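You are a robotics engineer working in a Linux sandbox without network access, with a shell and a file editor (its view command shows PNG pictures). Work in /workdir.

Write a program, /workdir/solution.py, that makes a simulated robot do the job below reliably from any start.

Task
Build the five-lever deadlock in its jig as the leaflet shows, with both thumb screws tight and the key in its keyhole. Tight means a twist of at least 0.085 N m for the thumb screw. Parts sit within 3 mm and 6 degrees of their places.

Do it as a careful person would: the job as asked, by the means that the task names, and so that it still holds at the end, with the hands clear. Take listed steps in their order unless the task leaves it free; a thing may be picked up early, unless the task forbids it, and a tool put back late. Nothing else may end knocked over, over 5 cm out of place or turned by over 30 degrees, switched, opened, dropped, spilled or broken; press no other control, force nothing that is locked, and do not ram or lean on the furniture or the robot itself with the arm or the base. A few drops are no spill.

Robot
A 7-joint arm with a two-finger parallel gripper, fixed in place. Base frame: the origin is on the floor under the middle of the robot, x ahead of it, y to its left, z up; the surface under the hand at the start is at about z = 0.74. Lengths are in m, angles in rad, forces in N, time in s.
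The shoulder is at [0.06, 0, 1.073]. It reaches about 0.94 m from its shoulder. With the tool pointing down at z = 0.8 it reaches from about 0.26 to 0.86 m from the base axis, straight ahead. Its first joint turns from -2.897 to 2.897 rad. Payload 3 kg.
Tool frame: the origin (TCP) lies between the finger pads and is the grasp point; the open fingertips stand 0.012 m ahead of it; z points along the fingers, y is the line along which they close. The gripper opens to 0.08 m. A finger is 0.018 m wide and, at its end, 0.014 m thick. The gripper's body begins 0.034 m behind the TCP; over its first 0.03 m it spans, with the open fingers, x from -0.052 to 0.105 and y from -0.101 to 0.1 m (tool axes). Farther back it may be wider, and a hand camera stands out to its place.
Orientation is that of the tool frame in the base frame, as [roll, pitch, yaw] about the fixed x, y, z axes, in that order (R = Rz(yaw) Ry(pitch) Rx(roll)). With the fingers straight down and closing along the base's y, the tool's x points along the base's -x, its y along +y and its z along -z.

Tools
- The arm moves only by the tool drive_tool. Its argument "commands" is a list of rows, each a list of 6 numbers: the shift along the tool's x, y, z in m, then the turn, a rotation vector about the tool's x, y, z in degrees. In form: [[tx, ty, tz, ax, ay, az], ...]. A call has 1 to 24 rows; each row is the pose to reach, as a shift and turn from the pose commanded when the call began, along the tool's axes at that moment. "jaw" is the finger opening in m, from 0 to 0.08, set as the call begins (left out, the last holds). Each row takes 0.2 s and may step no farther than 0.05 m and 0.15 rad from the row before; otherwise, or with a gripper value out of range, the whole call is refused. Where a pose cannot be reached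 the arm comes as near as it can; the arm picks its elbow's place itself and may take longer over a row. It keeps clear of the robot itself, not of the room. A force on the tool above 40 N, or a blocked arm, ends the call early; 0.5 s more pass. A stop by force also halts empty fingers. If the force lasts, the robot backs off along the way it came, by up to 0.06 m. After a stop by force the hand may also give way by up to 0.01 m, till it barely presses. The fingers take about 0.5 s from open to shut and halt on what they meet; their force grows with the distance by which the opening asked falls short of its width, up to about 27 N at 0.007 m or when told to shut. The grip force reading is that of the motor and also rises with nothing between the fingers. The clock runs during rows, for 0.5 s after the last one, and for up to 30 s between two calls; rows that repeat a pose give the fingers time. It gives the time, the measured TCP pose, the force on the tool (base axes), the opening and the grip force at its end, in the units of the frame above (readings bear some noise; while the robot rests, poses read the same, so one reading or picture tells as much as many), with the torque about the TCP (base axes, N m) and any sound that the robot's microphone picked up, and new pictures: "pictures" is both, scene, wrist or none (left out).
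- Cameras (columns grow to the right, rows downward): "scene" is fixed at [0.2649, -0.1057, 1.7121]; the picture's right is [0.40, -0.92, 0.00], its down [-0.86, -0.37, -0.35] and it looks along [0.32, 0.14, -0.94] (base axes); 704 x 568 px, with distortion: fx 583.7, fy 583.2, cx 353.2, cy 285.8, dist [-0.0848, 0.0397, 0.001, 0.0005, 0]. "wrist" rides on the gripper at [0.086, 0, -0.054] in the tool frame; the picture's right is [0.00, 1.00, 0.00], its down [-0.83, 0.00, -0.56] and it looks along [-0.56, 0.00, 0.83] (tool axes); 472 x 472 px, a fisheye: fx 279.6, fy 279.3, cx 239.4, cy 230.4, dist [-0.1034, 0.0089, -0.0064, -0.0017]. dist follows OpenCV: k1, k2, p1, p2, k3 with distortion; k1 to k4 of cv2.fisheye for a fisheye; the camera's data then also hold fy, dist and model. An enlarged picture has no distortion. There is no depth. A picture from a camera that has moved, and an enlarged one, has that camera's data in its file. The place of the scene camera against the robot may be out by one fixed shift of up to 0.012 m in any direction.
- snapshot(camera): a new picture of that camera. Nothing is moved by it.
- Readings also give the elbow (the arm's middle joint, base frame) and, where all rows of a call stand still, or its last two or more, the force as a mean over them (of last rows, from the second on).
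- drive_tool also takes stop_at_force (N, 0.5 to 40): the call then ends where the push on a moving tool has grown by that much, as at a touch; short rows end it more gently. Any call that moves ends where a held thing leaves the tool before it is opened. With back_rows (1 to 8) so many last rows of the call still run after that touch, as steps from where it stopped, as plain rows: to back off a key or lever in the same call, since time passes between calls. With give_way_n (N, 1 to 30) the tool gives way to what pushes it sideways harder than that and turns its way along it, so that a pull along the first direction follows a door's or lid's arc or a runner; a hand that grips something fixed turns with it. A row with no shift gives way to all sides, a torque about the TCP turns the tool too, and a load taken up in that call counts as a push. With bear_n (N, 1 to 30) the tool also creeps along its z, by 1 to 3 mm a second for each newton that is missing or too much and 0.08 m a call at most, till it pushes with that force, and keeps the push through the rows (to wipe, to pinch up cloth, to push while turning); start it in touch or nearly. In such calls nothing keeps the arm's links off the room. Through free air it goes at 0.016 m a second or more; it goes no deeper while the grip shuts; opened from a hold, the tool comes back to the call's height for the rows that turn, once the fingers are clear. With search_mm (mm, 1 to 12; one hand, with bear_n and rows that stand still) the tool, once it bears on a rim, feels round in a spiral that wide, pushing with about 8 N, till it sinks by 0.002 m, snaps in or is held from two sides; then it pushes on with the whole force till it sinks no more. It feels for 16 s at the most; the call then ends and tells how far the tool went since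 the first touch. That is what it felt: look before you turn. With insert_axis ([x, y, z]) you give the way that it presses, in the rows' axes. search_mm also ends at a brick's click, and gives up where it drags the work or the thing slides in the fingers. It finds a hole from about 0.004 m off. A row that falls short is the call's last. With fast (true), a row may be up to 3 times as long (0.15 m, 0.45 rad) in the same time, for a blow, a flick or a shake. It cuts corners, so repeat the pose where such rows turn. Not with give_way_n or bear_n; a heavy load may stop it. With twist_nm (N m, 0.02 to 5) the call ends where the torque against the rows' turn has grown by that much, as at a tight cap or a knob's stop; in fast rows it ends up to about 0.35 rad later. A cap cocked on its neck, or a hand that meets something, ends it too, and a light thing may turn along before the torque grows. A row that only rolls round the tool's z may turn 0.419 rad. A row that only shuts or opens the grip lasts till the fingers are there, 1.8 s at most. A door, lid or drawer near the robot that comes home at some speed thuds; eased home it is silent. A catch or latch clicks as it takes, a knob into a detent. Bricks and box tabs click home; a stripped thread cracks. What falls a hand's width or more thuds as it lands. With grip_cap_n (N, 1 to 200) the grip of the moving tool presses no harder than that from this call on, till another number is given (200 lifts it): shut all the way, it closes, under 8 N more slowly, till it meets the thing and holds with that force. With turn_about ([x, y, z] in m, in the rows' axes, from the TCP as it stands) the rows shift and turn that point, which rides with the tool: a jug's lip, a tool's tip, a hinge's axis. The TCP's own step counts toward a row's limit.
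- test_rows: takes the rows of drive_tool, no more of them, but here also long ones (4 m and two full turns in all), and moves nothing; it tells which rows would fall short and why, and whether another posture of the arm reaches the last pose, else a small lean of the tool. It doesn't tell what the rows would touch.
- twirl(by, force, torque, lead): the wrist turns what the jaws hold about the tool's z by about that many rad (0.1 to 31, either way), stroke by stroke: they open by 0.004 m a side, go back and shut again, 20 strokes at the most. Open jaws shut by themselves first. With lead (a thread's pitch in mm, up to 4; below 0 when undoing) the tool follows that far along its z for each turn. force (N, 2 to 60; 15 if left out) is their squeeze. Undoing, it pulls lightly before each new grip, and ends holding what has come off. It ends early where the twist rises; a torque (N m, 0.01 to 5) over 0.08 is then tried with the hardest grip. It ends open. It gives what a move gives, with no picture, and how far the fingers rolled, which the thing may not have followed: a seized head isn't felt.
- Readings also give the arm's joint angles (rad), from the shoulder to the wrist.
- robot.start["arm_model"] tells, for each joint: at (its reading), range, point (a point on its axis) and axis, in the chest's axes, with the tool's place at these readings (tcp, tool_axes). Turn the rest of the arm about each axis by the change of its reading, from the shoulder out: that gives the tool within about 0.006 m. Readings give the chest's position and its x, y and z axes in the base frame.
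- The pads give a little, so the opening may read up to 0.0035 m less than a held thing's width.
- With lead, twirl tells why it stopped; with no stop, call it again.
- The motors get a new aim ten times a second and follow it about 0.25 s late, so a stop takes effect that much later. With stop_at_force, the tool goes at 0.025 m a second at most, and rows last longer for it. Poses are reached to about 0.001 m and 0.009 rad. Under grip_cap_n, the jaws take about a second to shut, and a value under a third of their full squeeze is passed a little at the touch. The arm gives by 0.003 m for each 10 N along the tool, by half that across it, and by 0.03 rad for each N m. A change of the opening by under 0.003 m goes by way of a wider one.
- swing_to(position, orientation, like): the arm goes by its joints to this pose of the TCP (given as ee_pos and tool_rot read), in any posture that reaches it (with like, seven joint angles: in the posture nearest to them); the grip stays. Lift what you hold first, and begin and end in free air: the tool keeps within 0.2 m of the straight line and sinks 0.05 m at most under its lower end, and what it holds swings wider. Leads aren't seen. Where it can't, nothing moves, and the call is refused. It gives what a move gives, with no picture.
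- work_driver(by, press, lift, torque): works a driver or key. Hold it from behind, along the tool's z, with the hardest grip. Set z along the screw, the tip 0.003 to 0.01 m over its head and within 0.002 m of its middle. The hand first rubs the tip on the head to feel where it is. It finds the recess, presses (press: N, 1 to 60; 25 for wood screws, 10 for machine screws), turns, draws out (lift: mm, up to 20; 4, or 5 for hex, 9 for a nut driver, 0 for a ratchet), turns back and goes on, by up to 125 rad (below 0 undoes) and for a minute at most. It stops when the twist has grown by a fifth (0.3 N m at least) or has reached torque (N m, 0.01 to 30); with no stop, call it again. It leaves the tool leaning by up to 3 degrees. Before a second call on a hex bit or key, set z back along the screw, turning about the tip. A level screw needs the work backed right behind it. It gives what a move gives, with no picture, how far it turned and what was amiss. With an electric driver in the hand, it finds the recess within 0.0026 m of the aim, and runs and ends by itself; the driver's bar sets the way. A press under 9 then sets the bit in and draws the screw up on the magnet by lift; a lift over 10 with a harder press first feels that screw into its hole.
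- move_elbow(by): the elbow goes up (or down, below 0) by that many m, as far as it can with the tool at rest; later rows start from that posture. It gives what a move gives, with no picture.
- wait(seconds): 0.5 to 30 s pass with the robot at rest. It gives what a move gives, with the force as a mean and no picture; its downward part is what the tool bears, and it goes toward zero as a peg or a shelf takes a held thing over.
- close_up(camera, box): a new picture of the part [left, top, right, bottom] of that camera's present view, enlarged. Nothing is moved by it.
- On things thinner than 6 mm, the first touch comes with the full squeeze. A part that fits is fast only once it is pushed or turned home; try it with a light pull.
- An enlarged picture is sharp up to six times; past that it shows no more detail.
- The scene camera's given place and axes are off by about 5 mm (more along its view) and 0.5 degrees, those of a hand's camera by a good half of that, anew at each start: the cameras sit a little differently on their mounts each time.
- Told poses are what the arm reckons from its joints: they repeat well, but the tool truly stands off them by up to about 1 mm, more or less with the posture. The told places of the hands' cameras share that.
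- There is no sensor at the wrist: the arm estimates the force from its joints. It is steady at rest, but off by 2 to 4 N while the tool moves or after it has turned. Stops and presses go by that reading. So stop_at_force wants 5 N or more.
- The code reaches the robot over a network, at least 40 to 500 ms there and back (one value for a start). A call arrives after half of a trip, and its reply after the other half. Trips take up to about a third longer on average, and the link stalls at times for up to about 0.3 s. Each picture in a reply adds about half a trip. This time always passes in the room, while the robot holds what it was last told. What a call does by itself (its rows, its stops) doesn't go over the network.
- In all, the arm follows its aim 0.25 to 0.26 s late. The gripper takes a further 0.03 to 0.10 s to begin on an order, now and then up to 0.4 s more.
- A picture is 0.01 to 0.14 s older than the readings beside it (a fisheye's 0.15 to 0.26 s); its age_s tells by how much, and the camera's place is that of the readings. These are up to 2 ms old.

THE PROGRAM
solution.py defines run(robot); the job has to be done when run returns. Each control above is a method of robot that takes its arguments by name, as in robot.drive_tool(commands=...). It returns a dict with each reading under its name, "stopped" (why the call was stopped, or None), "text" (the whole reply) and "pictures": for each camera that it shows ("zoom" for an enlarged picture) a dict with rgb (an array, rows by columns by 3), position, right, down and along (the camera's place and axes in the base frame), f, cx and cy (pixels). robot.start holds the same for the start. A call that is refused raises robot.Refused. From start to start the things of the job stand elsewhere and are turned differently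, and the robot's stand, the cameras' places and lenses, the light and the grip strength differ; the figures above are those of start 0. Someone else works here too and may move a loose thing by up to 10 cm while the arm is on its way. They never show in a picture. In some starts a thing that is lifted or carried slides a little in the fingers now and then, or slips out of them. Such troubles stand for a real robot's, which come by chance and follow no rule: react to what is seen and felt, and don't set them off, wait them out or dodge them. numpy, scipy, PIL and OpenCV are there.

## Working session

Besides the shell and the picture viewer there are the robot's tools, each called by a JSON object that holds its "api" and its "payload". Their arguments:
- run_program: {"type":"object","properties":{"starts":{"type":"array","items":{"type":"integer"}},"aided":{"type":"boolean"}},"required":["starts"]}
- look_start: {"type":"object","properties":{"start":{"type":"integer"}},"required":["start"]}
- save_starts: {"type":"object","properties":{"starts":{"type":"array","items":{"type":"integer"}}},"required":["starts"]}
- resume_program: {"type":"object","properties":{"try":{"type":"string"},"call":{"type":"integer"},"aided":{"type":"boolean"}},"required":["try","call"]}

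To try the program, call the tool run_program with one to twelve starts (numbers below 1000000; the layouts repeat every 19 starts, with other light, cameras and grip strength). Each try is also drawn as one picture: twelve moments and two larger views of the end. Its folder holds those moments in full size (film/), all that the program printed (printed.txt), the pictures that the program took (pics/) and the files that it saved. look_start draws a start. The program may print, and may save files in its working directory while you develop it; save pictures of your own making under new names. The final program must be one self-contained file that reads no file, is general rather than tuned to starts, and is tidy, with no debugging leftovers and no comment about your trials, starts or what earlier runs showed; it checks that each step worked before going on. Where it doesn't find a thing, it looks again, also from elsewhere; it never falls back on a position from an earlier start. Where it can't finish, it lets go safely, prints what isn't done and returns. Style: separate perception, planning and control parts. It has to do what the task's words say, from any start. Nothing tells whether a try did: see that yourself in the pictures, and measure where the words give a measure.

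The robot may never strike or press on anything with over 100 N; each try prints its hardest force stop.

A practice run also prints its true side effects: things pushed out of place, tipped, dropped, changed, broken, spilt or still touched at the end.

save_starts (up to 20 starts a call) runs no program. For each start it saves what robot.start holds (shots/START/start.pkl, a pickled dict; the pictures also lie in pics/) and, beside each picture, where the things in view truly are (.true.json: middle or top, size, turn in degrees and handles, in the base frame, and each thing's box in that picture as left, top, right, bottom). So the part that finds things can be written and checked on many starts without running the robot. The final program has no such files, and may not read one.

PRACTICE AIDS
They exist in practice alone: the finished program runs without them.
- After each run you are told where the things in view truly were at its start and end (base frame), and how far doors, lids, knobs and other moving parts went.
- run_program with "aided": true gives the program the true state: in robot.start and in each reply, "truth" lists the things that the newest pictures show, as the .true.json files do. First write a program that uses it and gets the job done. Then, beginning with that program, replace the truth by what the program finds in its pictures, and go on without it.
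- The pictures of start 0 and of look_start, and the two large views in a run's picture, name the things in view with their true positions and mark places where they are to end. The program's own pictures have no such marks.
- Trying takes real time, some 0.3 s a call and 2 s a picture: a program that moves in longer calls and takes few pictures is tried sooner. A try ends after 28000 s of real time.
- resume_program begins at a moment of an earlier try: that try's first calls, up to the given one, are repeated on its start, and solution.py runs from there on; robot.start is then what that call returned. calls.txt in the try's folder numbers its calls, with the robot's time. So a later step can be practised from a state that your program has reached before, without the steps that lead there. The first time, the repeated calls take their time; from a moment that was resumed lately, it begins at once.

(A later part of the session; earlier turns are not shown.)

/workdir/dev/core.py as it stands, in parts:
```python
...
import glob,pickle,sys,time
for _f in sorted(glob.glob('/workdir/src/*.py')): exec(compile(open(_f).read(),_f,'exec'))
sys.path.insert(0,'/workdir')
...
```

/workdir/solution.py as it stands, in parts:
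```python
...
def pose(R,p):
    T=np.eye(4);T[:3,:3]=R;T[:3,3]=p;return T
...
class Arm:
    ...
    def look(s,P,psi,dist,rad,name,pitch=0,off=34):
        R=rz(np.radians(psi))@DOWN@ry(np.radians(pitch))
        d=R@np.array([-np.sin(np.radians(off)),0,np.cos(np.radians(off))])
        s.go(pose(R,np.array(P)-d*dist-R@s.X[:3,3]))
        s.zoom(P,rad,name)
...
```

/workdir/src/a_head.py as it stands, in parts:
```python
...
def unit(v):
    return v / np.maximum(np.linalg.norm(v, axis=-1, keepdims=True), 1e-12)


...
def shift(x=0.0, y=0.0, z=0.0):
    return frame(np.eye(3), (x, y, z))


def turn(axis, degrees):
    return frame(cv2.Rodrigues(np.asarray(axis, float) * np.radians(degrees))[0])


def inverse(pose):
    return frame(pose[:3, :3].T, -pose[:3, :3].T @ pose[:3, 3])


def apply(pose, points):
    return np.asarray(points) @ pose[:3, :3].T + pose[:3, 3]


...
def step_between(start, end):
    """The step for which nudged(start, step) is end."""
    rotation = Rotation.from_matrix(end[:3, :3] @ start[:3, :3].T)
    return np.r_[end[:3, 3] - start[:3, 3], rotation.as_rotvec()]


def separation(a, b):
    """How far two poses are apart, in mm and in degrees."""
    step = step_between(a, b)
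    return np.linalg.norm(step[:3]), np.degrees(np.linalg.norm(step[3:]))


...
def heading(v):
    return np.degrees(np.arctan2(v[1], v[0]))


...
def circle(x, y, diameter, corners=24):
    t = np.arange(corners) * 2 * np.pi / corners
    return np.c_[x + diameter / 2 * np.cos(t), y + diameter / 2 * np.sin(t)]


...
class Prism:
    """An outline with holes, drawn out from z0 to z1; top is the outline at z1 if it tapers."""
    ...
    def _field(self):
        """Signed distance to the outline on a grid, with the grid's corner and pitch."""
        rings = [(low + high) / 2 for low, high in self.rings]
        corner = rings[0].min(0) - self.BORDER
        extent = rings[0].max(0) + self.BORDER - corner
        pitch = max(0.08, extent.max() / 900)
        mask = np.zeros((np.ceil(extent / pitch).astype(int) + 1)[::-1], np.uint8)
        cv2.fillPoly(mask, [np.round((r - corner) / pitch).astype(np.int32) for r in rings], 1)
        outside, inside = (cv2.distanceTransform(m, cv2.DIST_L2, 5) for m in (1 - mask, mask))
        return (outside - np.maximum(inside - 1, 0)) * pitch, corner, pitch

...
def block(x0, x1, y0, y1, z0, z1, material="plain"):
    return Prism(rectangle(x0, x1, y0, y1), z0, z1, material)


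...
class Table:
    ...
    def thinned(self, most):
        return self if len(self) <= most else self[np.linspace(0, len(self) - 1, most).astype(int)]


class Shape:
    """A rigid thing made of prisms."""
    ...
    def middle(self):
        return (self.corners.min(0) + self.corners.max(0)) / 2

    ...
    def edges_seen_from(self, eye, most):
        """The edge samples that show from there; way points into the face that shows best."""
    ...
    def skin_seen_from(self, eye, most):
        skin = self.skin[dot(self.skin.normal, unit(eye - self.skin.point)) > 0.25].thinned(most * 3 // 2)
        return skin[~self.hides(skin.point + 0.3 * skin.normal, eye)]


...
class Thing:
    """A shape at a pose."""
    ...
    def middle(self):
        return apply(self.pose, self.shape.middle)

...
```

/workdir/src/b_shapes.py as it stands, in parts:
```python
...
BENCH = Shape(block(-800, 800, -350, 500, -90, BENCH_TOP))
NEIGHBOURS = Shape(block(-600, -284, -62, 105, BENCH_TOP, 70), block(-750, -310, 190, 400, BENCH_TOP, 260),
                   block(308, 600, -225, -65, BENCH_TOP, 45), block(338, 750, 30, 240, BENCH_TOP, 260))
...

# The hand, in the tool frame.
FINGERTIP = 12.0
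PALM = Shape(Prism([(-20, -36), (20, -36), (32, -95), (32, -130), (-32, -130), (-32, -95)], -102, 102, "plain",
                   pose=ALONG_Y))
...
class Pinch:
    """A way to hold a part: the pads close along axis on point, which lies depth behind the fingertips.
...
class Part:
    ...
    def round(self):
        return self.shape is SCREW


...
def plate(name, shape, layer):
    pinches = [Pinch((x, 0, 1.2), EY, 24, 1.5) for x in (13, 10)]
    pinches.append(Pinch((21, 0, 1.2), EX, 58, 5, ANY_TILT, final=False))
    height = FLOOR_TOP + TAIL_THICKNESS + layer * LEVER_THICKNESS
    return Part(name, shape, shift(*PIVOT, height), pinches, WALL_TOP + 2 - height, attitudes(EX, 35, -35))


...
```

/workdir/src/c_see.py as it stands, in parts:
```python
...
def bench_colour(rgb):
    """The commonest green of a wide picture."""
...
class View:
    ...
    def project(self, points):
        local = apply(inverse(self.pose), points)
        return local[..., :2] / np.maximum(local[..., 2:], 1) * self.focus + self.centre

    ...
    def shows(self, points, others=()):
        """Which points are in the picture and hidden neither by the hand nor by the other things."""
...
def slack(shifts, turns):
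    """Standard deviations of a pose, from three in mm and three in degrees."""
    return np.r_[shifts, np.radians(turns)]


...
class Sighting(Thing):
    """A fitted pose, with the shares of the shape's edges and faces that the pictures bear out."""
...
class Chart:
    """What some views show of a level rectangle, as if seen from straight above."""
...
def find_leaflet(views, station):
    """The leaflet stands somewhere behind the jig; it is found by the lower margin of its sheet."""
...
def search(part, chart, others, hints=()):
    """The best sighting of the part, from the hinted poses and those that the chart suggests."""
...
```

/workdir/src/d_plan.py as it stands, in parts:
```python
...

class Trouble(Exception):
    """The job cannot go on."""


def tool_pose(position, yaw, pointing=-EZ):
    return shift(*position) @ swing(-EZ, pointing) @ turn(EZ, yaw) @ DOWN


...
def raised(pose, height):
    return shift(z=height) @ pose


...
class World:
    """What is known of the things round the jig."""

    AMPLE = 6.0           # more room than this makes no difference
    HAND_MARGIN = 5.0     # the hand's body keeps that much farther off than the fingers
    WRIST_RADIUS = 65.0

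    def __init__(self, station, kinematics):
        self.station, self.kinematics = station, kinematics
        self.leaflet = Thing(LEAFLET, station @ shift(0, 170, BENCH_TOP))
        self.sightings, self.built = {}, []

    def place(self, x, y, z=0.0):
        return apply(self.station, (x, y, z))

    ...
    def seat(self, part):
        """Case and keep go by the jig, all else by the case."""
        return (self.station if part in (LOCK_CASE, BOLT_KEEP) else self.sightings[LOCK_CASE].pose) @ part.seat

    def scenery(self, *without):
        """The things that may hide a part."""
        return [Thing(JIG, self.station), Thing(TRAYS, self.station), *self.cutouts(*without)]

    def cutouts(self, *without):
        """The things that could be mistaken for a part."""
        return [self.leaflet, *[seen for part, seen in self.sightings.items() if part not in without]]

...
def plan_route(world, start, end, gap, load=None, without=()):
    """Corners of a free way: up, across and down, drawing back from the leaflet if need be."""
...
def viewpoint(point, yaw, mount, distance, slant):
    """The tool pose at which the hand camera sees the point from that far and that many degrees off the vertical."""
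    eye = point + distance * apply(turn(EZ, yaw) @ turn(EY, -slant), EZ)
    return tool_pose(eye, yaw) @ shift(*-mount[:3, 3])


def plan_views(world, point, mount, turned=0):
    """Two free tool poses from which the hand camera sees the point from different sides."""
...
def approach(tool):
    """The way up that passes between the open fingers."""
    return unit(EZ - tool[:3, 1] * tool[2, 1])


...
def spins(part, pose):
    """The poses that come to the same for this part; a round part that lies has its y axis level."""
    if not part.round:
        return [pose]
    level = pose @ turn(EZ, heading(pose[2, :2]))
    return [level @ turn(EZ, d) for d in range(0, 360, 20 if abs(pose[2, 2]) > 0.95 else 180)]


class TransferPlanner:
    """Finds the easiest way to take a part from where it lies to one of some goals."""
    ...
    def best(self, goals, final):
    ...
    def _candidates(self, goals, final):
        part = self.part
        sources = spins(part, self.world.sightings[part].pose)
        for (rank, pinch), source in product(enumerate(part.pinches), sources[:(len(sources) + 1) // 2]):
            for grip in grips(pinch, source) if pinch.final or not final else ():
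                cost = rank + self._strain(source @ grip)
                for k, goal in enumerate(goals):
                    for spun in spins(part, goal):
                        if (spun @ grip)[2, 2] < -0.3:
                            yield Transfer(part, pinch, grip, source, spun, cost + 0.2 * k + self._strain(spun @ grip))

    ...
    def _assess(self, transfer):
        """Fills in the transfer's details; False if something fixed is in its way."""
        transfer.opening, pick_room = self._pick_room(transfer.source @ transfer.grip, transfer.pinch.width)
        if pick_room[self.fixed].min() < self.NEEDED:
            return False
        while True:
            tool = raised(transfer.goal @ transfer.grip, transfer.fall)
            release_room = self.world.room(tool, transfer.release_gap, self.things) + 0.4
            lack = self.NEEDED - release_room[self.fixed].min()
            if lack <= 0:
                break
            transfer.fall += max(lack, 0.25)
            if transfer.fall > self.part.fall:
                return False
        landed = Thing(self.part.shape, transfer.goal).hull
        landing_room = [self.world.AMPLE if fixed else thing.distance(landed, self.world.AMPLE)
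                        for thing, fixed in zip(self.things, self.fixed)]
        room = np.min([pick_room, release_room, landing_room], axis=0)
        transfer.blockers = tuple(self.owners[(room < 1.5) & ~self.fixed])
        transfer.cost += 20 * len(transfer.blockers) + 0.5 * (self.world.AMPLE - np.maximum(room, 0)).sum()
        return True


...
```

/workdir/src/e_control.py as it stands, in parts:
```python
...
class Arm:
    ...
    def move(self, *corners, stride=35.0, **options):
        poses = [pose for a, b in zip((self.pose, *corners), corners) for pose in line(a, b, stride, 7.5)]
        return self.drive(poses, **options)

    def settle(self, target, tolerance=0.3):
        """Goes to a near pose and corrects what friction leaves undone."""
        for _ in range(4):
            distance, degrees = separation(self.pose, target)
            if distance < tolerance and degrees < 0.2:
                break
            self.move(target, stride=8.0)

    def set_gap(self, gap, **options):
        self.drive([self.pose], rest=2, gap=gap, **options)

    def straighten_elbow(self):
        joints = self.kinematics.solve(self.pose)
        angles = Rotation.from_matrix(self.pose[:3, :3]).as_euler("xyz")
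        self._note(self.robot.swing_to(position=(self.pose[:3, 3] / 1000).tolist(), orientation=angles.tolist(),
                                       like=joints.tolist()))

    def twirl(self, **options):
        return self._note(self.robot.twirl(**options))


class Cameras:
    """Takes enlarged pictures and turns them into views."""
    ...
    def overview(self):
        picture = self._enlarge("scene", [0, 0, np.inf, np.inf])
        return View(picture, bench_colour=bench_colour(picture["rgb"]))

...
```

View /workdir/pics/a.png

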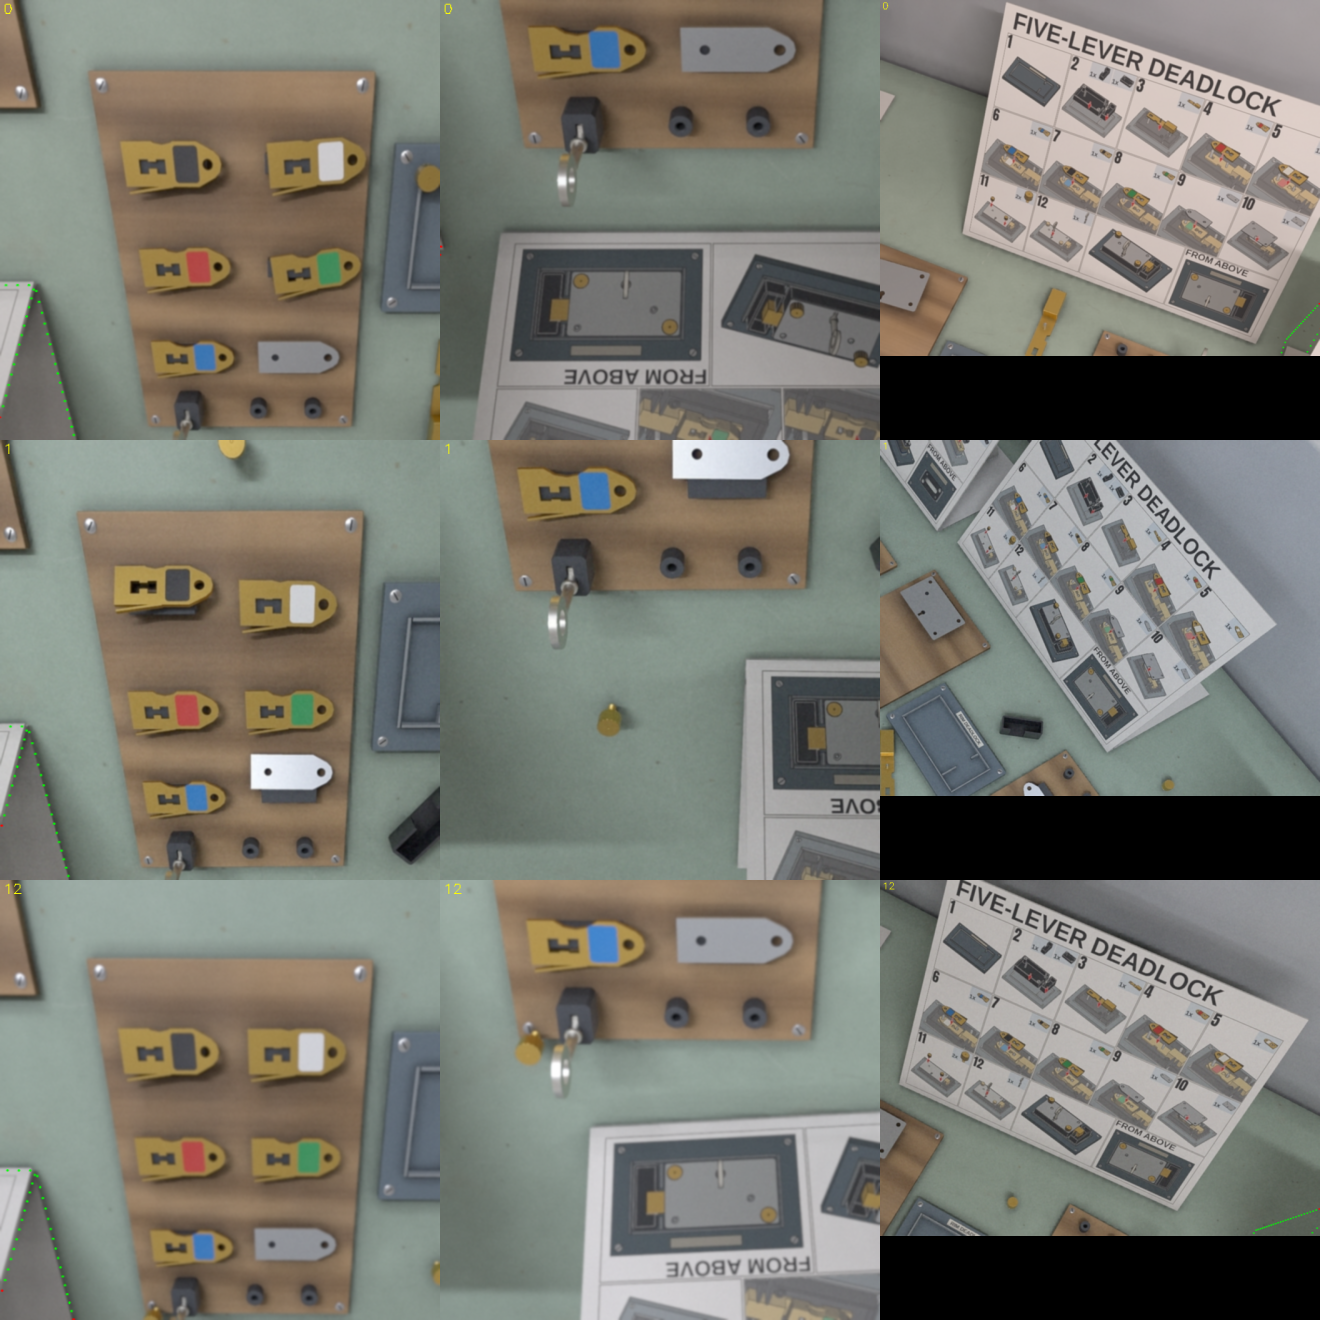

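```bash
cd /workdir && cat > ed.py <<'E'
def sub(p,*pairs):
    p='/workdir/src/'+p+'.py' if '/' not in p else p
    s=open(p).read()
    for a,b in zip(pairs[::2],pairs[1::2]):
        assert s.count(a)==1,(s.count(a),a)
        s=s.replace(a,b)
    open(p,'w').write(s)
def between(p,a,b,new):
    """replace from the start of a up to (not including) b"""
    p='/workdir/src/'+p+'.py';s=open(p).read();assert s.count(a)==1,(s.count(a),a)
    i=s.index(a);j=s.index(b,i+1) if b else len(s)
    open(p,'w').write(s[:i]+new+s[j:])
E
python - <<'E'
from ed import *
between('b_shapes','NEIGHBOURS =','\n# The hand','''TENT = np.array([(0, 0), (192, 0), (150, 262)])
LEAFLET = Shape(Prism(TENT, -210, 210, "paper", pose=ALONG_X), spacing=8)
NEIGHBOURS = Shape(block(-600, -284, -62, 105, BENCH_TOP, 70), block(308, 600, -225, -65, BENCH_TOP, 45),
                   Prism(TENT + (190, BENCH_TOP), -750, -310, "plain", pose=ALONG_X),
                   Prism(TENT + (28, BENCH_TOP), 340.5, 750, "plain", pose=ALONG_X))
''')
sub('b_shapes','-102, 102, "plain"','-101, 101, "plain"',
'[Pinch((x, 0, 1.2), EY, 24, 1.5) for x in (13, 10)]','[Pinch((x, 0, 1.2), EY, 24, 1.5, tuple(range(-24, 25, 4))) for x in (13, 10)]',
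'WALL_TOP + 2 - height','WALL_TOP + 2.6 - height')
sub('d_plan','HAND_MARGIN = 5.0 ','HAND_MARGIN = 3.0 ',
'''        sources = spins(part, self.world.sightings[part].pose)
        for (rank, pinch), source in product(enumerate(part.pinches), sources[:(len(sources) + 1) // 2]):
''','''        sources = spins(part, self.world.sightings[part].pose)
        sources = sources[:(len(sources) + 1) // 2]
        if part is LEVER_KEY:
            sources += [sources[0] @ turn(EY, lean) for lean in (KEY_PLAY, -KEY_PLAY)]
        for (rank, pinch), source in product(enumerate(part.pinches), sources):
''','cost = rank + self','cost = 3 * rank + self',
'''

class Trouble''','''KEY_PLAY = 3.5         # how many degrees the key can lean in its holder


class Trouble''',
'0.5 * (self.world.AMPLE - np.maximum(room, 0)).sum()','0.5 * (self.world.AMPLE - np.maximum([pick_room, release_room], 0)).sum()')
sub('a_head','pitch = max(0.08, extent.max() / 900)','pitch = max(0.08, extent.max() / 900)')
E
cd dev; python plan_t.py 0 7; python plan_t.py
```

```text
0 | loce p0 c-0 o14 f0.0 t0/0 | PARK thu2 p0 c-4 o14 f0.0 t1/0 | bolp p0 c-1 o14 f0.0 t0/0 | deat p0 c3 o14 f9.3 t0/0 | redr p0 c2 o14 f17.6 t16/16 | whir p0 c0 o14 f14.2 t0/0 | blur p0 c16 o9 f12.9 t20/20 | blar p0 c0 o14 f9.4 t0/0 | grer p0 c0 o14 f7.0 t0/0 | spae p0 c0 o14 f4.6 t0/0 | cove p0 c-1 o14 f0.0 t0/0 | thu1 p0 c-4 o14 f0.0 t1/0 | thu2 p0 c-4 o14 f0.0 t0/0 | keyy p0 c-2 o14 f0.0 t3/0 | 8s
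7 | PARK thu1 p0 c-4 o14 f0.0 t0/0 | loce p0 c-0 o14 f0.0 t5/0 | bolp p0 c-1 o14 f0.0 t0/0 | deat p0 c2 o14 f9.3 t7/0 | redr p0 c3 o14 f17.9 t20/20 | whir p0 c0 o14 f14.2 t1/0 | blur p1 c20 o9 f12.9 t12/12 | blar p0 c0 o14 f9.4 t1/0 | PARK grer p2 c22 o9 f7.8 t17/15 | grer p0 c3 o14 f7.0 t0/0 | FAIL spacer plate | cove p0 c-1 o14 f0.0 t0/0 | thu1 p0 c-4 o14 f0.0 t0/0 | thu2 p0 c-4 o14 f0.0 t0/0 | keyy p0 c-2 o14 f0.0 t4/0 | 14s
0 | PARK thu2 p0 c-4 o14 f0.0 t1/0 | blur p0 c16 o9 f12.9 t20/20 | 8s
1 | PARK deat p0 c1 o14 f0.0 t0/0 | blur p0 c16 o9 f12.9 t20/20 | PARK blar p2 c10 o14 f9.1 t3/35 | PARK spae p2 c11 o14 f5.7 t21/5 | PARK spae p0 c2 o14 f1.1 t0/0 | FAIL cover plate | 12s
2 | FAIL dead bolt | blur p0 c16 o9 f12.9 t20/20 | FAIL cover plate | 5s
3 | blur p0 c17 o9 f12.9 t20/20 | 5s
4 | PARK redr p2 c22 o9 f8.7 t2/40 | blur p0 c16 o9 f12.9 t20/20 | FAIL cover plate | 8s
5 | PARK whir p2 c9 o14 f9.6 t16/25 | blur p0 c16 o9 f12.9 t20/20 | PARK grer p2 c7 o14 f8.4 t13/20 | spae p0 c14 o9 f4.6 t1/0 | 9s
6 | PARK loce p0 c-3 o14 f0.0 t0/0 | PARK redr p2 c38 o5 f8.8 t18/20 | PARK whir p2 c9 o14 f9.9 t5/40 | 8s
7 | PARK thu1 p0 c-4 o14 f0.0 t0/0 | blur p1 c20 o9 f12.9 t12/12 | PARK grer p2 c22 o9 f7.8 t17/15 | FAIL spacer plate | 15s
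8 | PARK thu1 p1 c6 o14 f0.0 t15/15 | FAIL dead bolt | blur p0 c16 o9 f12.9 t20/20 | FAIL spacer plate | FAIL cover plate | PARK thu1 p1 c3 o14 f0.0 t0/0 | PARK thu2 p0 c-4 o14 f0.0 t1/0 | thu1 p1 c15 o14 f4.1 t45/45 | 13s
9 | PARK thu2 p0 c-4 o14 f0.0 t0/0 | bolp p0 c13 o9 f0.0 t10/0 | blur p0 c16 o9 f12.9 t20/20 | PARK grer p2 c38 o5 f7.9 t9/20 | 13s
10 | PARK thu1 p0 c-4 o14 f0.0 t1/0 | PARK thu2 p0 c-4 o14 f0.0 t1/0 | 12s
11 | blur p0 c16 o9 f12.9 t20/20 | spae p0 c14 o9 f4.6 t1/0 | FAIL cover plate | 8s
12 | blur p0 c18 o9 f12.9 t16/16 | FAIL thumb screw 1 | 15s
13 | PARK thu2 p0 c-4 o14 f0.0 t1/0 | FAIL dead bolt | blur p0 c16 o9 f12.9 t20/20 | PARK grer p2 c7 o14 f7.8 t23/15 | 9s
14 | PARK deat p0 c-2 o14 f0.0 t2/0 | 4s
15 | PARK thu2 p0 c-4 o14 f0.0 t1/0 | deat p0 c16 o9 f9.3 t1/0 | blur p0 c33 o5 f12.9 t20/20 | FAIL cover plate | 8sTraceback (most recent call last):
  File "/workdir/dev/plan_t.py", line 23, in <module>
    tr=TransferPlanner(w,part).best([raised(w.seat(part),8 if part.round else 0)],True)
  File "/workdir/src/d_plan.py", line 234, in best
    for transfer in sorted(self._candidates(goals, final), key=lambda candidate: candidate.cost):
                    ~~~~~~^^^^^^^^^^^^^^^^^^^^^^^^^^^^^^^^^^^^^^^^^^^^^^^^^^^^^^^^^^^^^^^^^^^^^^
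  File "/workdir/src/d_plan.py", line 243, in _candidates
    sources = spins(part, self.world.sightings[part].pose)
                          ~~~~~~~~~~~~~~~~~~~~^^^^^^
KeyError: Part(name='thumb screw 2', shape=<core.Shape object at 0x7f8fcc5ab3e0>, seat=array([[  1.,   0.,   0.,  41.],
       [  0.,   1.,   0., -21.],
       [  0.,   0.,   1.,  12.],
       [  0.,   0.,   0.,   1.]]), pinches=[Pinch(point=(0, 0, 18), axis=array([0., 1., 0.]), width=14, depth=3, tilts=(0,), final=True), Pinch(point=(0, 0, 16), axis=array([0., 1., 0.]), width=14, depth=5, tilts=(-175, -170, -165, -160, -155, -150, -145, -140, -135, -130, -125, -120, -115, -110, -105, -100, -95, -90, -85, -80, -75, -70, -65, -60, -55, -50, -45, -40, -35, -30, -25, -20, -15, -10, -5, 0, 5, 10, 15, 20, 25, 30, 35, 40, 45, 50, 55, 60, 65, 70, 75, 80, 85, 90, 95, 100, 105, 110, 115, 120, 125, 130, 135, 140, 145, 150, 155, 160, 165, 170, 175), final=True)], fall=12, attitudes=[array([[1., 0., 0., 0.],
       [0., 1., 0., 0.],
       [0., 0., 1., 0.],
       [0., 0., 0., 1.]]), array([[ 1.,  0.,  0.,  0.],
       [ 0.,  0., -1.,  0.],
       [ 0.,  1.,  0.,  0.],
       [ 0.,  0.,  0.,  1.]]), array([[ 1.,  0.,  0.,  0.],
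       [ 0., -1., -0.,  0.],
       [ 0.,  0., -1.,  0.],
       [ 0.,  0.,  0.,  1.]])])
```

```bash
cd /workdir && cat > src/f_job.py <<'E'


# =============================================================================
# The job
# =============================================================================


class Job:
    FOUND = 0.42    # the least quality of a sighting that is believed

    def __init__(self, robot):
        self.arm = Arm(robot)
        self.cameras = Cameras(robot, self.arm)
        self.world = None

    # ---- moving about

    def travel(self, tool, gap=None, load=None, without=(), rest=2):
        corners = plan_route(self.world, self.arm.pose, tool, gap or self.arm.gap, load, without)
        if not self.arm.move(*corners, gap=gap, rest=rest, stride=25 if load else 40):
            raise Trouble("the arm was stopped on its way")

    def tend_elbow(self):
        if abs(self.arm.joints[2]) > 0.5:
            self.travel(tool_pose(self.world.place(0, -100, 260), self.world.facing))
            self.arm.straighten_elbow()

    # ---- looking

    def find_station(self):
        arm = self.arm
        arm.move(raised(arm.pose, max(BENCH_HEIGHT + 360 - arm.pose[2, 3], 0)), gap=80)
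        station = find_station(self.cameras.overview())
        self.world = World(station, arm.kinematics)
        arm.move(tool_pose(self.world.place(0, -40, 350), self.world.facing))

    def calibrate(self):
        world, cameras = self.world, self.cameras
        self.tend_elbow()
        self.travel(viewpoint(world.place(15, 0), world.facing, cameras.mount, 300, 15))
        cameras.bench_colour = bench_colour(cameras.look(world.place(15, 0), 220).rgb)
        view = cameras.look(world.place(15, 0), 125)
        world.station = fit(JIG, world.station, [view], (), slack((15, 15, 0.1), (0.01, 0.01, 2)), 30).pose
        jig_views, pad_views = [], []
        for yaw in (-90, 0, 90, 160):
            self.travel(viewpoint(world.place(15, 0), heading(world.place(0, 0)) + yaw, cameras.mount, 230, 22))
            jig_views.append(cameras.look(world.place(15, 0), 100))
        pad_views.append(cameras.look(self.arm.pose[:3, 3], 60))
        pads = Thing(OPEN_PADS, pad_views[0].hand[0].pose)
        jig, cameras.mount_error = calibrate(world.station, jig_views, pads, pad_views)
        world.station = jig.pose
        NOTE("jig", jig, jig_views, self)

    def survey(self, parts):
        world, views = self.world, []
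        for x in (-200, 0, 200):
            self.travel(tool_pose(world.place(0.8 * x, 0, 330), world.facing), gap=80)
            views += [self.cameras.look(world.place(x, y), 135) for y in (-190, 0, 190)]
        world.leaflet = find_leaflet(views, world.station) or world.leaflet
        for part in parts:
            world.sightings.pop(part, None)
        for part in sorted(parts, key=SEARCH_ORDER.index):
            chart = Chart(views, world.station @ shift(z=-4), (350, 300), world.cutouts())
            found = search(part, chart, world.scenery())
            NOTE("survey " + part.name, found, chart.views_of(found.middle, 30)[:1], self)
            if found.quality > 0.3:
                world.sightings[part] = found

    def views_of(self, point, radius, turned=0):
        tools = plan_views(self.world, point, self.cameras.mount, turned)
        views = []
        for tool in sorted(tools, key=lambda tool: separation(self.arm.pose, tool)[1]):
            self.travel(tool, gap=80)
            views.append(self.cameras.look(point, radius))
        return views

    def inspect(self, part, turned=0):
        world, last = self.world, self.world.sightings[part]
        views = self.views_of(last.middle, part.shape.radius + 14, turned)
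        chart = Chart(views, shift(*last.middle[:2], last.bottom), [part.shape.radius + 25] * 2)
        found = search(part, chart, world.scenery(part), [last.pose])
        found = fit(part.shape, found.pose, views, world.scenery(part), slack((2, 2, 2), (4, 4, 4)), 2)
        NOTE("inspect " + part.name, found, views, self)
        return found if found.quality > self.FOUND else None

    def locate(self, part):
        for turned in (0, 45, -45):
            if turned or part not in self.world.sightings:
                self.survey([part])
            found = part in self.world.sightings and self.inspect(part, turned)
            if found:
                self.world.sightings[part] = found
                return found
        raise Trouble(f"the {part.name} cannot be found")

    def in_hand(self, part, held):
        tool = self.arm.pose
        view = self.cameras.look(apply(tool @ held, part.shape.middle), part.shape.radius + 8)
        tool = view.hand[0].pose
        found = fit(part.shape, tool @ held, [view], self.world.scenery(part), slack((1.5, 0.5, 0.5), (0.5, 2, 0.5)), 4,
                    tool @ shift(z=FINGERTIP - 2))
        NOTE("in hand " + part.name, found, [view], self, tool @ held, tool)
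        return Sighting(part.shape, inverse(tool) @ found.pose, found.edges, found.faces)

    # ---- handling

    def pick(self, transfer):
        arm, part = self.arm, transfer.part
        tool = transfer.source @ transfer.grip
        up = approach(tool)
        self.travel(shift(*40 * up) @ tool, gap=transfer.opening)
        arm.move(shift(*12 * up) @ tool, stride=14)
        arm.settle(tool)
        NOTE("at grip", None, [], self, tool)
        arm.set_gap(0)
        NOTE("gripped", None, [], self, tool)
        arm.move(shift(*25 * up) @ tool, stride=8, rest=2)
        return self.in_hand(part, inverse(transfer.grip))

    def put(self, transfer, held):
        arm, part = self.arm, transfer.part
        release = raised(transfer.goal, transfer.fall)
        hover = max(self.world.station[2, 3] + PIN_TOP + 5 - Thing(part.shape, release).bottom, 5)
        self.travel(raised(release, hover) @ inverse(held.pose), load=held, without=[part])
        held = self.in_hand(part, held.pose)
        tool = release @ inverse(held.pose)
        arm.settle(raised(tool, hover - 3))
        NOTE("above", None, [], self, tool)
        arm.settle(tool)
        NOTE("down", None, [], self, tool)
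        self.in_hand(part, held.pose)
        if part.round:
            for k in range(6):
                arm.move(raised(arm.pose, -1.0), rest=2)
                NOTE("press", None, [], self, tool)
                if abs(arm.force[2]) > 5:
                    break
            for k in range(4):
                reply = arm.twirl(by=31, force=20, torque=0.13, lead=0.8)
                NOTE("twirl " + reply["text"], None, [], self, tool)
                if reply["stopped"]:
                    break
        arm.set_gap(transfer.release_gap)
        arm.move(raised(arm.pose, 20), stride=10, rest=0)
        self.world.sightings[part] = Sighting(part.shape, transfer.goal)

    def build(self):
        self.find_station()
        self.calibrate()
        self.survey(LEAFLET_ORDER)
        world = self.world
        for part in LEAFLET_ORDER:
            self.tend_elbow()
            self.locate(part)
            transfer = TransferPlanner(world, part).best([raised(world.seat(part), 9.5 if part.round else 0)], True)
            held = self.pick(transfer)
            self.put(transfer, held)
            found = self.inspect(part)
            if found:
                NOTE("seat " + part.name, found, [], self, world.seat(part), world.station)
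                world.sightings[part] = found
            world.built.append(part)


SEARCH_ORDER = [LOCK_CASE, COVER_PLATE, *[STACK[k] for k in (0, 4, 2, 1, 3)], DEAD_BOLT, SPACER_PLATE, BOLT_KEEP, *THUMB_SCREWS,
                LEVER_KEY]


def run(robot):
    Job(robot).build()
E
python - <<'E'
from ed import *
sub('f_job','''            found = search(part, chart, world.scenery())
''','''            hints = [world.station @ shift(*KEY_HOLDER, TRAY_TOP)] if part is LEVER_KEY else []
            found = search(part, chart, world.scenery(), hints)
''')
E
cat > dev/hooks.py <<'E'


# ---- dev hooks
import pickle, traceback, time
np.set_printoptions(precision=1, suppress=True, linewidth=200)
_N = [0]; _LOG = []
def overlay(v,things,k=1.0,txt='',others=(),gam=.75):
    im=cv2.resize((255*(np.clip(v.rgb[...,::-1],0,255)/255.)**gam).astype('u1'),None,fx=k,fy=k,interpolation=cv2.INTER_CUBIC if k>1 else cv2.INTER_AREA)
    for t in things:
        e=t.shape.edges_seen_from(apply(inverse(t.pose),v.eye),300)
        if not len(e): continue
        ok=v.shows(apply(t.pose,e.lifted),others)
        for p,o in zip(v.project(apply(t.pose,e.point)),ok):
            if abs(p).max()<5e3: cv2.circle(im,tuple(np.round(((p+.5)*k-.5)*16).astype(int).tolist()),11,(0,255,0) if o else (0,0,255),-1,cv2.LINE_AA,4)
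    cv2.putText(im,txt,(3,18),0,.7,(0,255,255),2);return im
def NOTE(txt, found=None, views=(), job=None, ref=None, axes=None):
    _N[0] += 1; job = job or _JOB[0]; arm = job.arm
    J = job.world.station if job.world else np.eye(4)
    s = f"{_N[0]} c{len(_LOG)} {txt}"
    def rel(a, b, ax):
        d = step_between(a, b); return f"{d[:3] @ ax[:3,:3]}{np.degrees(d[3:]) @ ax[:3,:3]}"
    if found is not None:
        L = inverse(J) @ found.pose
        s += f" e{found.edges:.2f} f{found.faces:.2f} " + (f"{L[:3,3]} y{heading(L[:3,0]):.1f} t{found.tilt:.1f}" if ref is None else "d" + rel(ref, found.pose, axes))
    elif ref is not None:
        s += f" err{rel(ref, arm.pose, J)} F{arm.force @ J[:3,:3]} gap {arm.gap:.1f}"
    open('notes.txt', 'a').write(' '.join(s.split()).replace('[ ','[').replace(' ]',']') + '\n')
    for k, v in enumerate(views):
        cv2.imwrite(f'n{_N[0]:03d}_{k}.jpg', overlay(v, [found] if found is not None else [], 1, f"{_N[0]} {txt}"))
class _Rec:
    def __init__(s, r): s._r = r; s.start = r.start; s.Refused = r.Refused; s.t = 0
    def __getattr__(s, n):
        f = getattr(s._r, n)
        def g(**kw):
            try: r = f(**kw)
            except s.Refused as e:
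                _LOG.append((n, kw, str(e))); NOTE(f'REFUSED {n} {e}'); raise
            _LOG.append((n, kw, r)); s.t = r.get('time', s.t)
            if r.get('stopped') and n != 'twirl': NOTE(f"STOPPED {n} {r['stopped']} F{r.get('contact_force')}")
            for k in r:
                if 'sound' in k or 'hear' in k: NOTE(f"SOUND {k} {r[k]}")
            return r
        return g
_JOB = [None]; _init = Job.__init__
def _i(self, robot): _JOB[0] = self; _init(self, robot)
Job.__init__ = _i
_run = run
def run(robot):
    r = _Rec(robot); t = time.process_time()
    try: _run(r)
    except Exception: print(traceback.format_exc()[-1200:])
    print(f'sim {r.t:.0f} s, cpu {time.process_time()-t:.0f} s, {len(_LOG)} calls')
    pickle.dump((robot.start, _LOG), open('log.pkl', 'wb'))
E
cat > mk.sh <<'E'
#!/bin/bash
cd /workdir; cat src/*.py dev/hooks.py $@ > solution.py; python -c "import solution"
E
chmod +x mk.sh; ./mk.sh
```

```text
(no output)
```

{"api": "run_program", "payload": {"starts": [3]}}

```text
start 3: the program ran to its end; ended at 8 s after 6 calls; force stops 0; side effects: none; picture: runs/009_start3/film.png
truly, at the start (base frame, m): lock case middle [0.512, 0.144, 0.76], turned -125.0 degrees; bolt keep middle [0.495, -0.034, 0.75], turned -37.0 degrees; dead bolt middle [0.626, 0.161, 0.757], turned 62.0 degrees; red lever middle [0.628, -0.249, 0.759], turned -90.0 degrees; white lever middle [0.568, -0.174, 0.759], turned -89.0 degrees; blue lever middle [0.69, -0.249, 0.759], turned -90.0 degrees; black lever middle [0.566, -0.249, 0.759], turned -90.0 degrees; green lever middle [0.622, -0.167, 0.759], turned -87.0 degrees; spacer plate middle [0.688, -0.173, 0.759], turned -90.0 degrees; cover plate middle [0.708, 0.166,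 0.759], turned -90.0 degrees; lever key middle [0.736, -0.257, 0.784], turned -90.0 degrees; thumb screw middle [0.485, 0.05, 0.75], turned -50.0 degrees; thumb screw middle [0.646, 0.077, 0.758], turned 77.0 degrees; contact rotor middle [0.426, -0.408, 0.757], turned -90.0 degrees; detent ring middle [0.426, -0.352, 0.752], turned -90.0 degrees; switch base middle [0.419, -0.468, 0.76], turned -78.0 degrees
truly, at the end (base frame, m): lock case middle [0.512, 0.144, 0.76], turned -125.0 degrees; bolt keep middle [0.495, -0.034, 0.75], turned -37.0 degrees; dead bolt middle [0.626, 0.161, 0.757], turned 62.0 degrees; red lever middle [0.628, -0.249, 0.759], turned -90.0 degrees; white lever middle [0.568, -0.174, 0.759], turned -89.0 degrees; blue lever middle [0.69, -0.249, 0.759], turned -90.0 degrees; black lever middle [0.566, -0.249, 0.759], turned -90.0 degrees; green lever middle [0.622, -0.167, 0.759], turned -87.0 degrees; spacer plate middle [0.688, -0.173, 0.759], turned -90.0 degrees; cover plate middle [0.708, 0.166, 0.759], turned -90.0 degrees; lever key middle [0.736, -0.257, 0.784], turned -90.0 degrees; thumb screw middle [0.485, 0.05, 0.75], turned -50.0 degrees; thumb screw middle [0.646, 0.077, 0.758], turned 77.0 degrees; deadlock leaflet middle [0.893, -0.103, 0.873], turned -93.0 degrees; rivet middle [0.624, 0.295, 0.765], turned -90.0 degrees; rivet middle [0.576, 0.295, 0.765], turned -90.0 degrees
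ile "solution.py", line 1477, in run
    Job(robot).build()
    ~~~~~~~~~~~~~~~~^^
  File "solution.py", line 1456, in build
    self.calibrate()
    ~~~~~~~~~~~~~~^^
  File "solution.py", line 1349, in calibrate
    world.station = fit(JIG, world.station, [view], (), slack((15, 15, 0.1), (0.01, 0.01, 2)), 30).pose
                    ~~~^^^^^^^^^^^^^^^^^^^^^^^^^^^^^^^^^^^^^^^^^^^^^^^^^^^^^^^^^^^^^^^^^^^^^^^^^^^
  File "solution.py", line 794, in fit
    found.faces = face_agreement(found, views, others)
                  ~~~~~~~~~~~~~~^^^^^^^^^^^^^^^^^^^^^^
  File "solution.py", line 777, in face_agreement
    values += list(view.agreement(skin.material, view.project(apply(thing.pose, skin.point))[:, None])[:, 0])
                   ~~~~~~~~~~~~~~^^^^^^^^^^^^^^^^^^^^^^^^^^^^^^^^^^^^^^^^^^^^^^^^^^^^^^^^^^^^^^^^^^^^^
  File "solution.py", line 651, in agreement
    result[materials == material] = likeness(material, colours[materials == material])
                                    ~~~~~~~~^^^^^^^^^^^^^^^^^^^^^^^^^^^^^^^^^^^^^^^^^^
  File "solution.py", line 574, in likeness
    for ranges in COLOURS[material]], axis=0)
                  ~~~~~~~^^^^^^^^^^
KeyError: np.str_('plain')

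sim 8 s, cpu 1 s, 6 calls
```

```bash
cd /workdir && python - <<'E'
from ed import *
sub('a_head','''        skin = self.skin[dot(self.skin.normal, unit(eye - self.skin.point)) > 0.25].thinned(most * 3 // 2)
''','''        facing = dot(self.skin.normal, unit(eye - self.skin.point)) > 0.25
        skin = self.skin[facing & (self.skin.material != "plain")].thinned(most * 3 // 2)
''')
sub('/workdir/dev/hooks.py','[-1200:]','[-500:]')
E
./mk.sh
```

```text
(no output)
```

{"api": "run_program", "payload": {"starts": [3]}}

```text
start 3: the program ran to its end; ended at 355 s after 221 calls; force stops 0; side effects: none; picture: runs/010_start3/film.png
truly, at the start (base frame, m): lock case middle [0.512, 0.144, 0.76], turned -125.0 degrees; bolt keep middle [0.495, -0.034, 0.75], turned -37.0 degrees; dead bolt middle [0.626, 0.161, 0.757], turned 62.0 degrees; red lever middle [0.628, -0.249, 0.759], turned -90.0 degrees; white lever middle [0.568, -0.174, 0.759], turned -89.0 degrees; blue lever middle [0.69, -0.249, 0.759], turned -90.0 degrees; black lever middle [0.566, -0.249, 0.759], turned -90.0 degrees; green lever middle [0.622, -0.167, 0.759], turned -87.0 degrees; spacer plate middle [0.688, -0.173, 0.759], turned -90.0 degrees; cover plate middle [0.708, 0.166, 0.759], turned -90.0 degrees; lever key middle [0.736, -0.257, 0.784], turned -90.0 degrees; thumb screw middle [0.485, 0.05, 0.75], turned -50.0 degrees; thumb screw middle [0.646, 0.077, 0.758], turned 77.0 degrees; contact rotor middle [0.426, -0.408, 0.757], turned -90.0 degrees; detent ring middle [0.426, -0.352, 0.752], turned -90.0 degrees; switch base middle [0.419, -0.468, 0.76], turned -78.0 degrees
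truly, at the end (base frame, m): lock case middle [0.604, -0.011, 0.767], turned -86.0 degrees; bolt keep middle [0.605, -0.086, 0.76], turned -90.0 degrees; dead bolt middle [0.572, 0.147, 0.757], turned 73.0 degrees; red lever middle [0.61, -0.005, 0.758], turned -90.0 degrees; white lever middle [0.61, -0.005, 0.76], turned -90.0 degrees; blue lever middle [0.61, -0.005, 0.763], turned -90.0 degrees; black lever middle [0.586, -0.151, 0.749], turned -89.0 degrees; green lever middle [0.622, -0.167, 0.759], turned -87.0 degrees; spacer plate middle [0.688, -0.173, 0.759], turned -90.0 degrees; cover plate middle [0.708, 0.166, 0.759], turned -90.0 degrees; thumb screw middle [0.485, 0.05, 0.75], turned -50.0 degrees; thumb screw middle [0.646, 0.077, 0.758], turned 77.0 degrees; deadlock leaflet middle [0.893, -0.103, 0.873], turned -93.0 degrees; rivet middle [0.624, 0.295, 0.765], turned -90.0 degrees; rivet middle [0.576, 0.295, 0.765], turned -90.0 degrees; face cap middle [0.496, -0.364, 0.753], turned -90.0 degrees
robot).build()
    ~~~~~~~~~~~~~~~~^^
  File "solution.py", line 1465, in build
    self.put(transfer, held)
    ~~~~~~~~^^^^^^^^^^^^^^^^
  File "solution.py", line 1432, in put
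    self.travel(raised(release, hover) @ inverse(held.pose), load=held, without=[part])
    ~~~~~~~~~~~^^^^^^^^^^^^^^^^^^^^^^^^^^^^^^^^^^^^^^^^^^^^^^^^^^^^^^^^^^^^^^^^^^^^^^^^
  File "solution.py", line 1328, in travel
    raise Trouble("the arm was stopped on its way")
<run_path>.Trouble: the arm was stopped on its way

sim 354 s, cpu 36 s, 221 calls
```

```bash
cd /workdir && cat runs/010*/notes.txt | cut -c1-400
```

```text
1 c15 jig e0.76 f0.91 [0. 0. 0.] y-0.0 t0.0
2 c28 survey lock case e0.72 f1.00 [-161.6 -92.4 -2.4] y-35.3 t8.1
3 c28 survey cover plate e0.85 f0.96 [-183.7 101.7 8.7] y0.2 t0.3
4 c28 survey red lever e0.82 f0.91 [211.5 21.8 3.2] y-0.7 t5.3
5 c28 survey green lever e0.82 f0.97 [128.3 13.5 7.9] y2.8 t1.6
6 c28 survey blue lever e0.72 f0.91 [211.1 83.9 4.5] y-0.7 t2.5
7 c28 survey white lever e0.84 f0.91 [135.8 -40.3 8.5] y0.7 t2.8
8 c28 survey black lever e0.82 f0.67 [211. -41.4 5.1] y-0.3 t5.5
9 c28 survey dead bolt e0.59 f1.00 [-180.5 23.2 -10.3] y154.5 t9.9
10 c28 survey spacer plate e0.79 f0.87 [134.5 81.9 9.] y-0.5 t1.2
11 c28 survey bolt keep e0.72 f0.98 [16.7 -111.7 -11.4] y53.1 t1.4
12 c28 survey thumb screw 1 e0.82 f0.98 [-67.2 -121.3 -10.5] y-0.9 t0.6
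13 c28 survey thumb screw 2 e0.79 f0.99 [-94.3 40.9 -2.8] y-0.2 t0.4
14 c28 survey key e0.55 f0.82 [239.7 131. -3.5] y0.1 t0.4
15 c32 inspect lock case e0.66 f0.99 [-160.8 -92.4 -2.2] y-35.3 t8.2
16 c38 at grip err[-0.7 -0.6 -0.5][-0.1 0.1 -0.3] F[0.3 -0.6 0.5] gap 73.9
17 c39 gripped err[-0.8 -0.6 -0.5][-0.2 0. -0.3] F[-0.8 -1.3 0.3] gap 59.8
18 c41 in hand lock case e0.54 f0.93 d[0.4 -0.6 -0.4][-0.2 0.1 -0.3]
19 c43 in hand lock case e0.57 f0.97 d[-0. 0. -0.][-0. -0.1 -0.]
20 c47 above err[1.2 -0.6 27.8][0. -0. 0.1] F[0. -0.3 -0.4] gap 59.8
21 c51 down err[-0.9 0.9 2.5][0.3 -0. 0.1] F[-4.5 -1.2 26.7] gap 59.8
22 c52 in hand lock case e0.57 f0.97 d[-0.8 0.1 -0.5][-0.2 -3. 0.2]
23 c58 inspect lock case e0.66 f0.99 [-2.3 -0.6 2.8] y0.2 t3.1
24 c58 seat lock case e0.66 f0.99 d[-2.3 -0.6 2.8][-0. 3.1 0.2]
25 c62 inspect bolt keep e0.72 f0.81 [16.9 -111.3 -9.6] y53.1 t0.2
26 c65 at grip err[-0. -0.2 0.2][0.2 -0.1 0.] F[1.5 1.1 -0.] gap 73.9
27 c66 gripped err[-0.2 -0.2 0.1][0. 0.2 0.1] F[1.6 1.5 -0.4] gap 59.4
28 c68 in hand bolt keep e0.70 f0.82 d[0.2 -0.6 -0.][-0. -0.3 0.]
29 c70 in hand bolt keep e0.72 f0.96 d[0.8 0. 1.][-0.1 1.5 0.1]
30 c74 above err[-0.6 0.9 28.5][0. -0.3 0.3] F[1.5 0. -2.] gap 59.4
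31 c78 down err[-1.9 1.1 1.1][0.3 -0.1 0.] F[-7.4 0.9 26.1] gap 59.8
32 c79 in hand bolt keep e0.49 f0.99 d[-0.5 0.1 -1.3][0.1 -4.6 -0.1]
33 c85 inspect bolt keep e0.70 f0.96 [67.9 0.5 0.4] y0.7 t0.0
34 c85 seat bolt keep e0.70 f0.96 d[-1.1 0.5 0.4][-0. 0.1 0.7]
35 c89 inspect dead bolt e0.66 f1.00 [-177.8 20.1 -1.6] y152.3 t0.2
36 c95 at grip err[0.4 0.1 0.6][0.5 0.1 -0.2] F[0.1 0.1 1.] gap 33.8
37 c96 gripped err[0.4 0. 0.5][0.4 0.1 -0.2] F[0.2 0.2 0.9] gap 0.0
38 c98 in hand dead bolt e0.00 f0.00 d[-0. 0. 0.][0. -0. 0.]
39 c101 in hand dead bolt e0.03 f0.00 d[0.4 0.1 0.2][0. -0.2 0.1]
40 c105 above err[0.4 0.2 15.9][0. -0.2 -0.2] F[2.7 1. -0.6] gap 0.0
41 c109 down err[-0.9 -0.7 0.2][0.1 -0.3 -0.2] F[1.7 1.7 -1.1] gap 0.0
42 c110 in hand dead bolt e0.03 f0.00 d[-1.3 0. -0.7][0. 0.9 0.]
43 c116 inspect dead bolt e0.01 f0.00 [9.7 4.8 4.] y-1.4 t3.0
44 c120 inspect red lever e0.81 f0.97 [211. 20.1 8.6] y-0.0 t0.5
45 c127 at grip err[0.1 0.1 0.3][0.1 -0.1 -0.4] F[-0.3 -1.6 1.5] gap 37.6
46 c128 gripped err[0.1 0.1 0.3][0.1 -0.1 -0.4] F[-0.2 -1.6 1.3] gap 22.7
47 c130 in hand red lever e0.84 f1.00 d[0.9 -0.5 -0.][-0.3 -0.2 -0.5]
48 c132 in hand red lever e0.84 f0.97 d[0.1 0. -0.1][-0.2 0.1 -0.1]
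49 c136 above err[0. 0.6 3.3][0.1 0.2 -0.] F[1.4 -1.6 5.2] gap 22.7
50 c140 down err[-0.2 0.3 1.2][0.1 0.4 0.] F[-0.5 -0.9 18.7] gap 22.7
51 c141 in hand red lever e0.83 f0.98 d[0.9 -0.1 -2.3][-0.2 -8. 0.5]
52 c147 inspect red lever e0.78 f0.97 [-27.4 5.2 26.2] y-1.4 t25.4
53 c147 seat red lever e0.78 f0.97 d[0.6 -0.1 16.6][0.9 22.3 -1.8]
54 c151 inspect white lever e0.84 f0.97 [136.3 -40.4 8.8] y0.9 t0.5
55 c157 at grip err[0.2 -0.5 -0.5][0.1 -0. -0.1] F[1.6 -1.4 0.5] gap 37.6
56 c158 gripped err[0.1 -0.5 -0.6][0.1 -0. -0.1] F[1.6 -1.3 0.5] gap 22.9
57 c160 in hand white lever e0.71 f0.51 d[0.8 -0.5 -0.6][-1.1 -0.4 -0.2]
58 c162 in hand white lever e0.81 f0.72 d[0.3 0.1 -0.2][-0.9 0.2 0.1]
59 c166 above err[0.1 -0.2 3.2][-0. 0. -0.1] F[0.7 -2.2 2.] gap 22.9
60 c170 down err[-0.3 0.6 -0.8][0.3 0.1 0.1] F[3. 2.9 3.] gap 22.9
61 c171 in hand white lever e0.80 f0.55 d[0.1 -0. -0.2][-0.5 -0.1 0.1]
62 c177 inspect white lever e0.77 f0.98 [-31.2 4.8 9.7] y-8.3 t2.8
63 c177 seat white lever e0.77 f0.98 d[-3.4 -0.4 -2.4][0. -0.2 -8.5]
64 c181 inspect blue lever e0.80 f0.93 [210.9 82.1 8.6] y0.0 t0.4
65 c187 at grip err[-0.3 -0.7 -0.3][0.2 -0.1 -0.1] F[-0.2 -1. 1.7] gap 33.0
66 c188 gripped err[-0.3 -0.7 -0.3][0.2 -0.1 -0.1] F[-0.4 -1.1 2.] gap 22.7
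67 c190 in hand blue lever e0.75 f0.95 d[1.2 -0.7 -0.3][-0.7 -0.5 0.3]
68 c192 in hand blue lever e0.75 f0.97 d[0.1 0. -0.2][-0.5 -0.1 -0.2]
69 c196 above err[-0.2 0.6 3.1][-0.1 0. 0.2] F[-0.1 -0.8 2.4] gap 22.7
70 c200 down err[0.3 0.7 0.1][-0. 0.1 0.1] F[-3.2 4.1 5.] gap 22.7
71 c201 in hand blue lever e0.78 f0.96 d[0.2 -0.1 -0.2][-0.6 -0.4 -0.1]
72 c207 inspect blue lever e0.69 f0.96 [-32.7 1.4 13.6] y0.4 t4.0
73 c207 seat blue lever e0.69 f0.96 d[-5. -3.9 -0.9][-2.7 -0.1 0.3]
74 c211 inspect black lever e0.79 f0.98 [210.9 -41.8 8.7] y-0.0 t0.6
75 c217 at grip err[-0.3 -0.8 0.2][-0.4 0.3 0.1] F[0.3 -0.6 2.7] gap 38.0
76 c218 gripped err[-0.2 -0.8 0.2][-0.4 0.3 0.1] F[0.1 -0.7 2.9] gap 22.9
77 c220 in hand black lever e0.74 f0.90 d[1.5 -0.5 0.1][-0.9 0.1 -0.2]
78 c221 STOPPED drive_tool stopped in row 11: the held thing left the tool; the commanded pose is now the measured one F[0.4, 0.1, 2.2]
```

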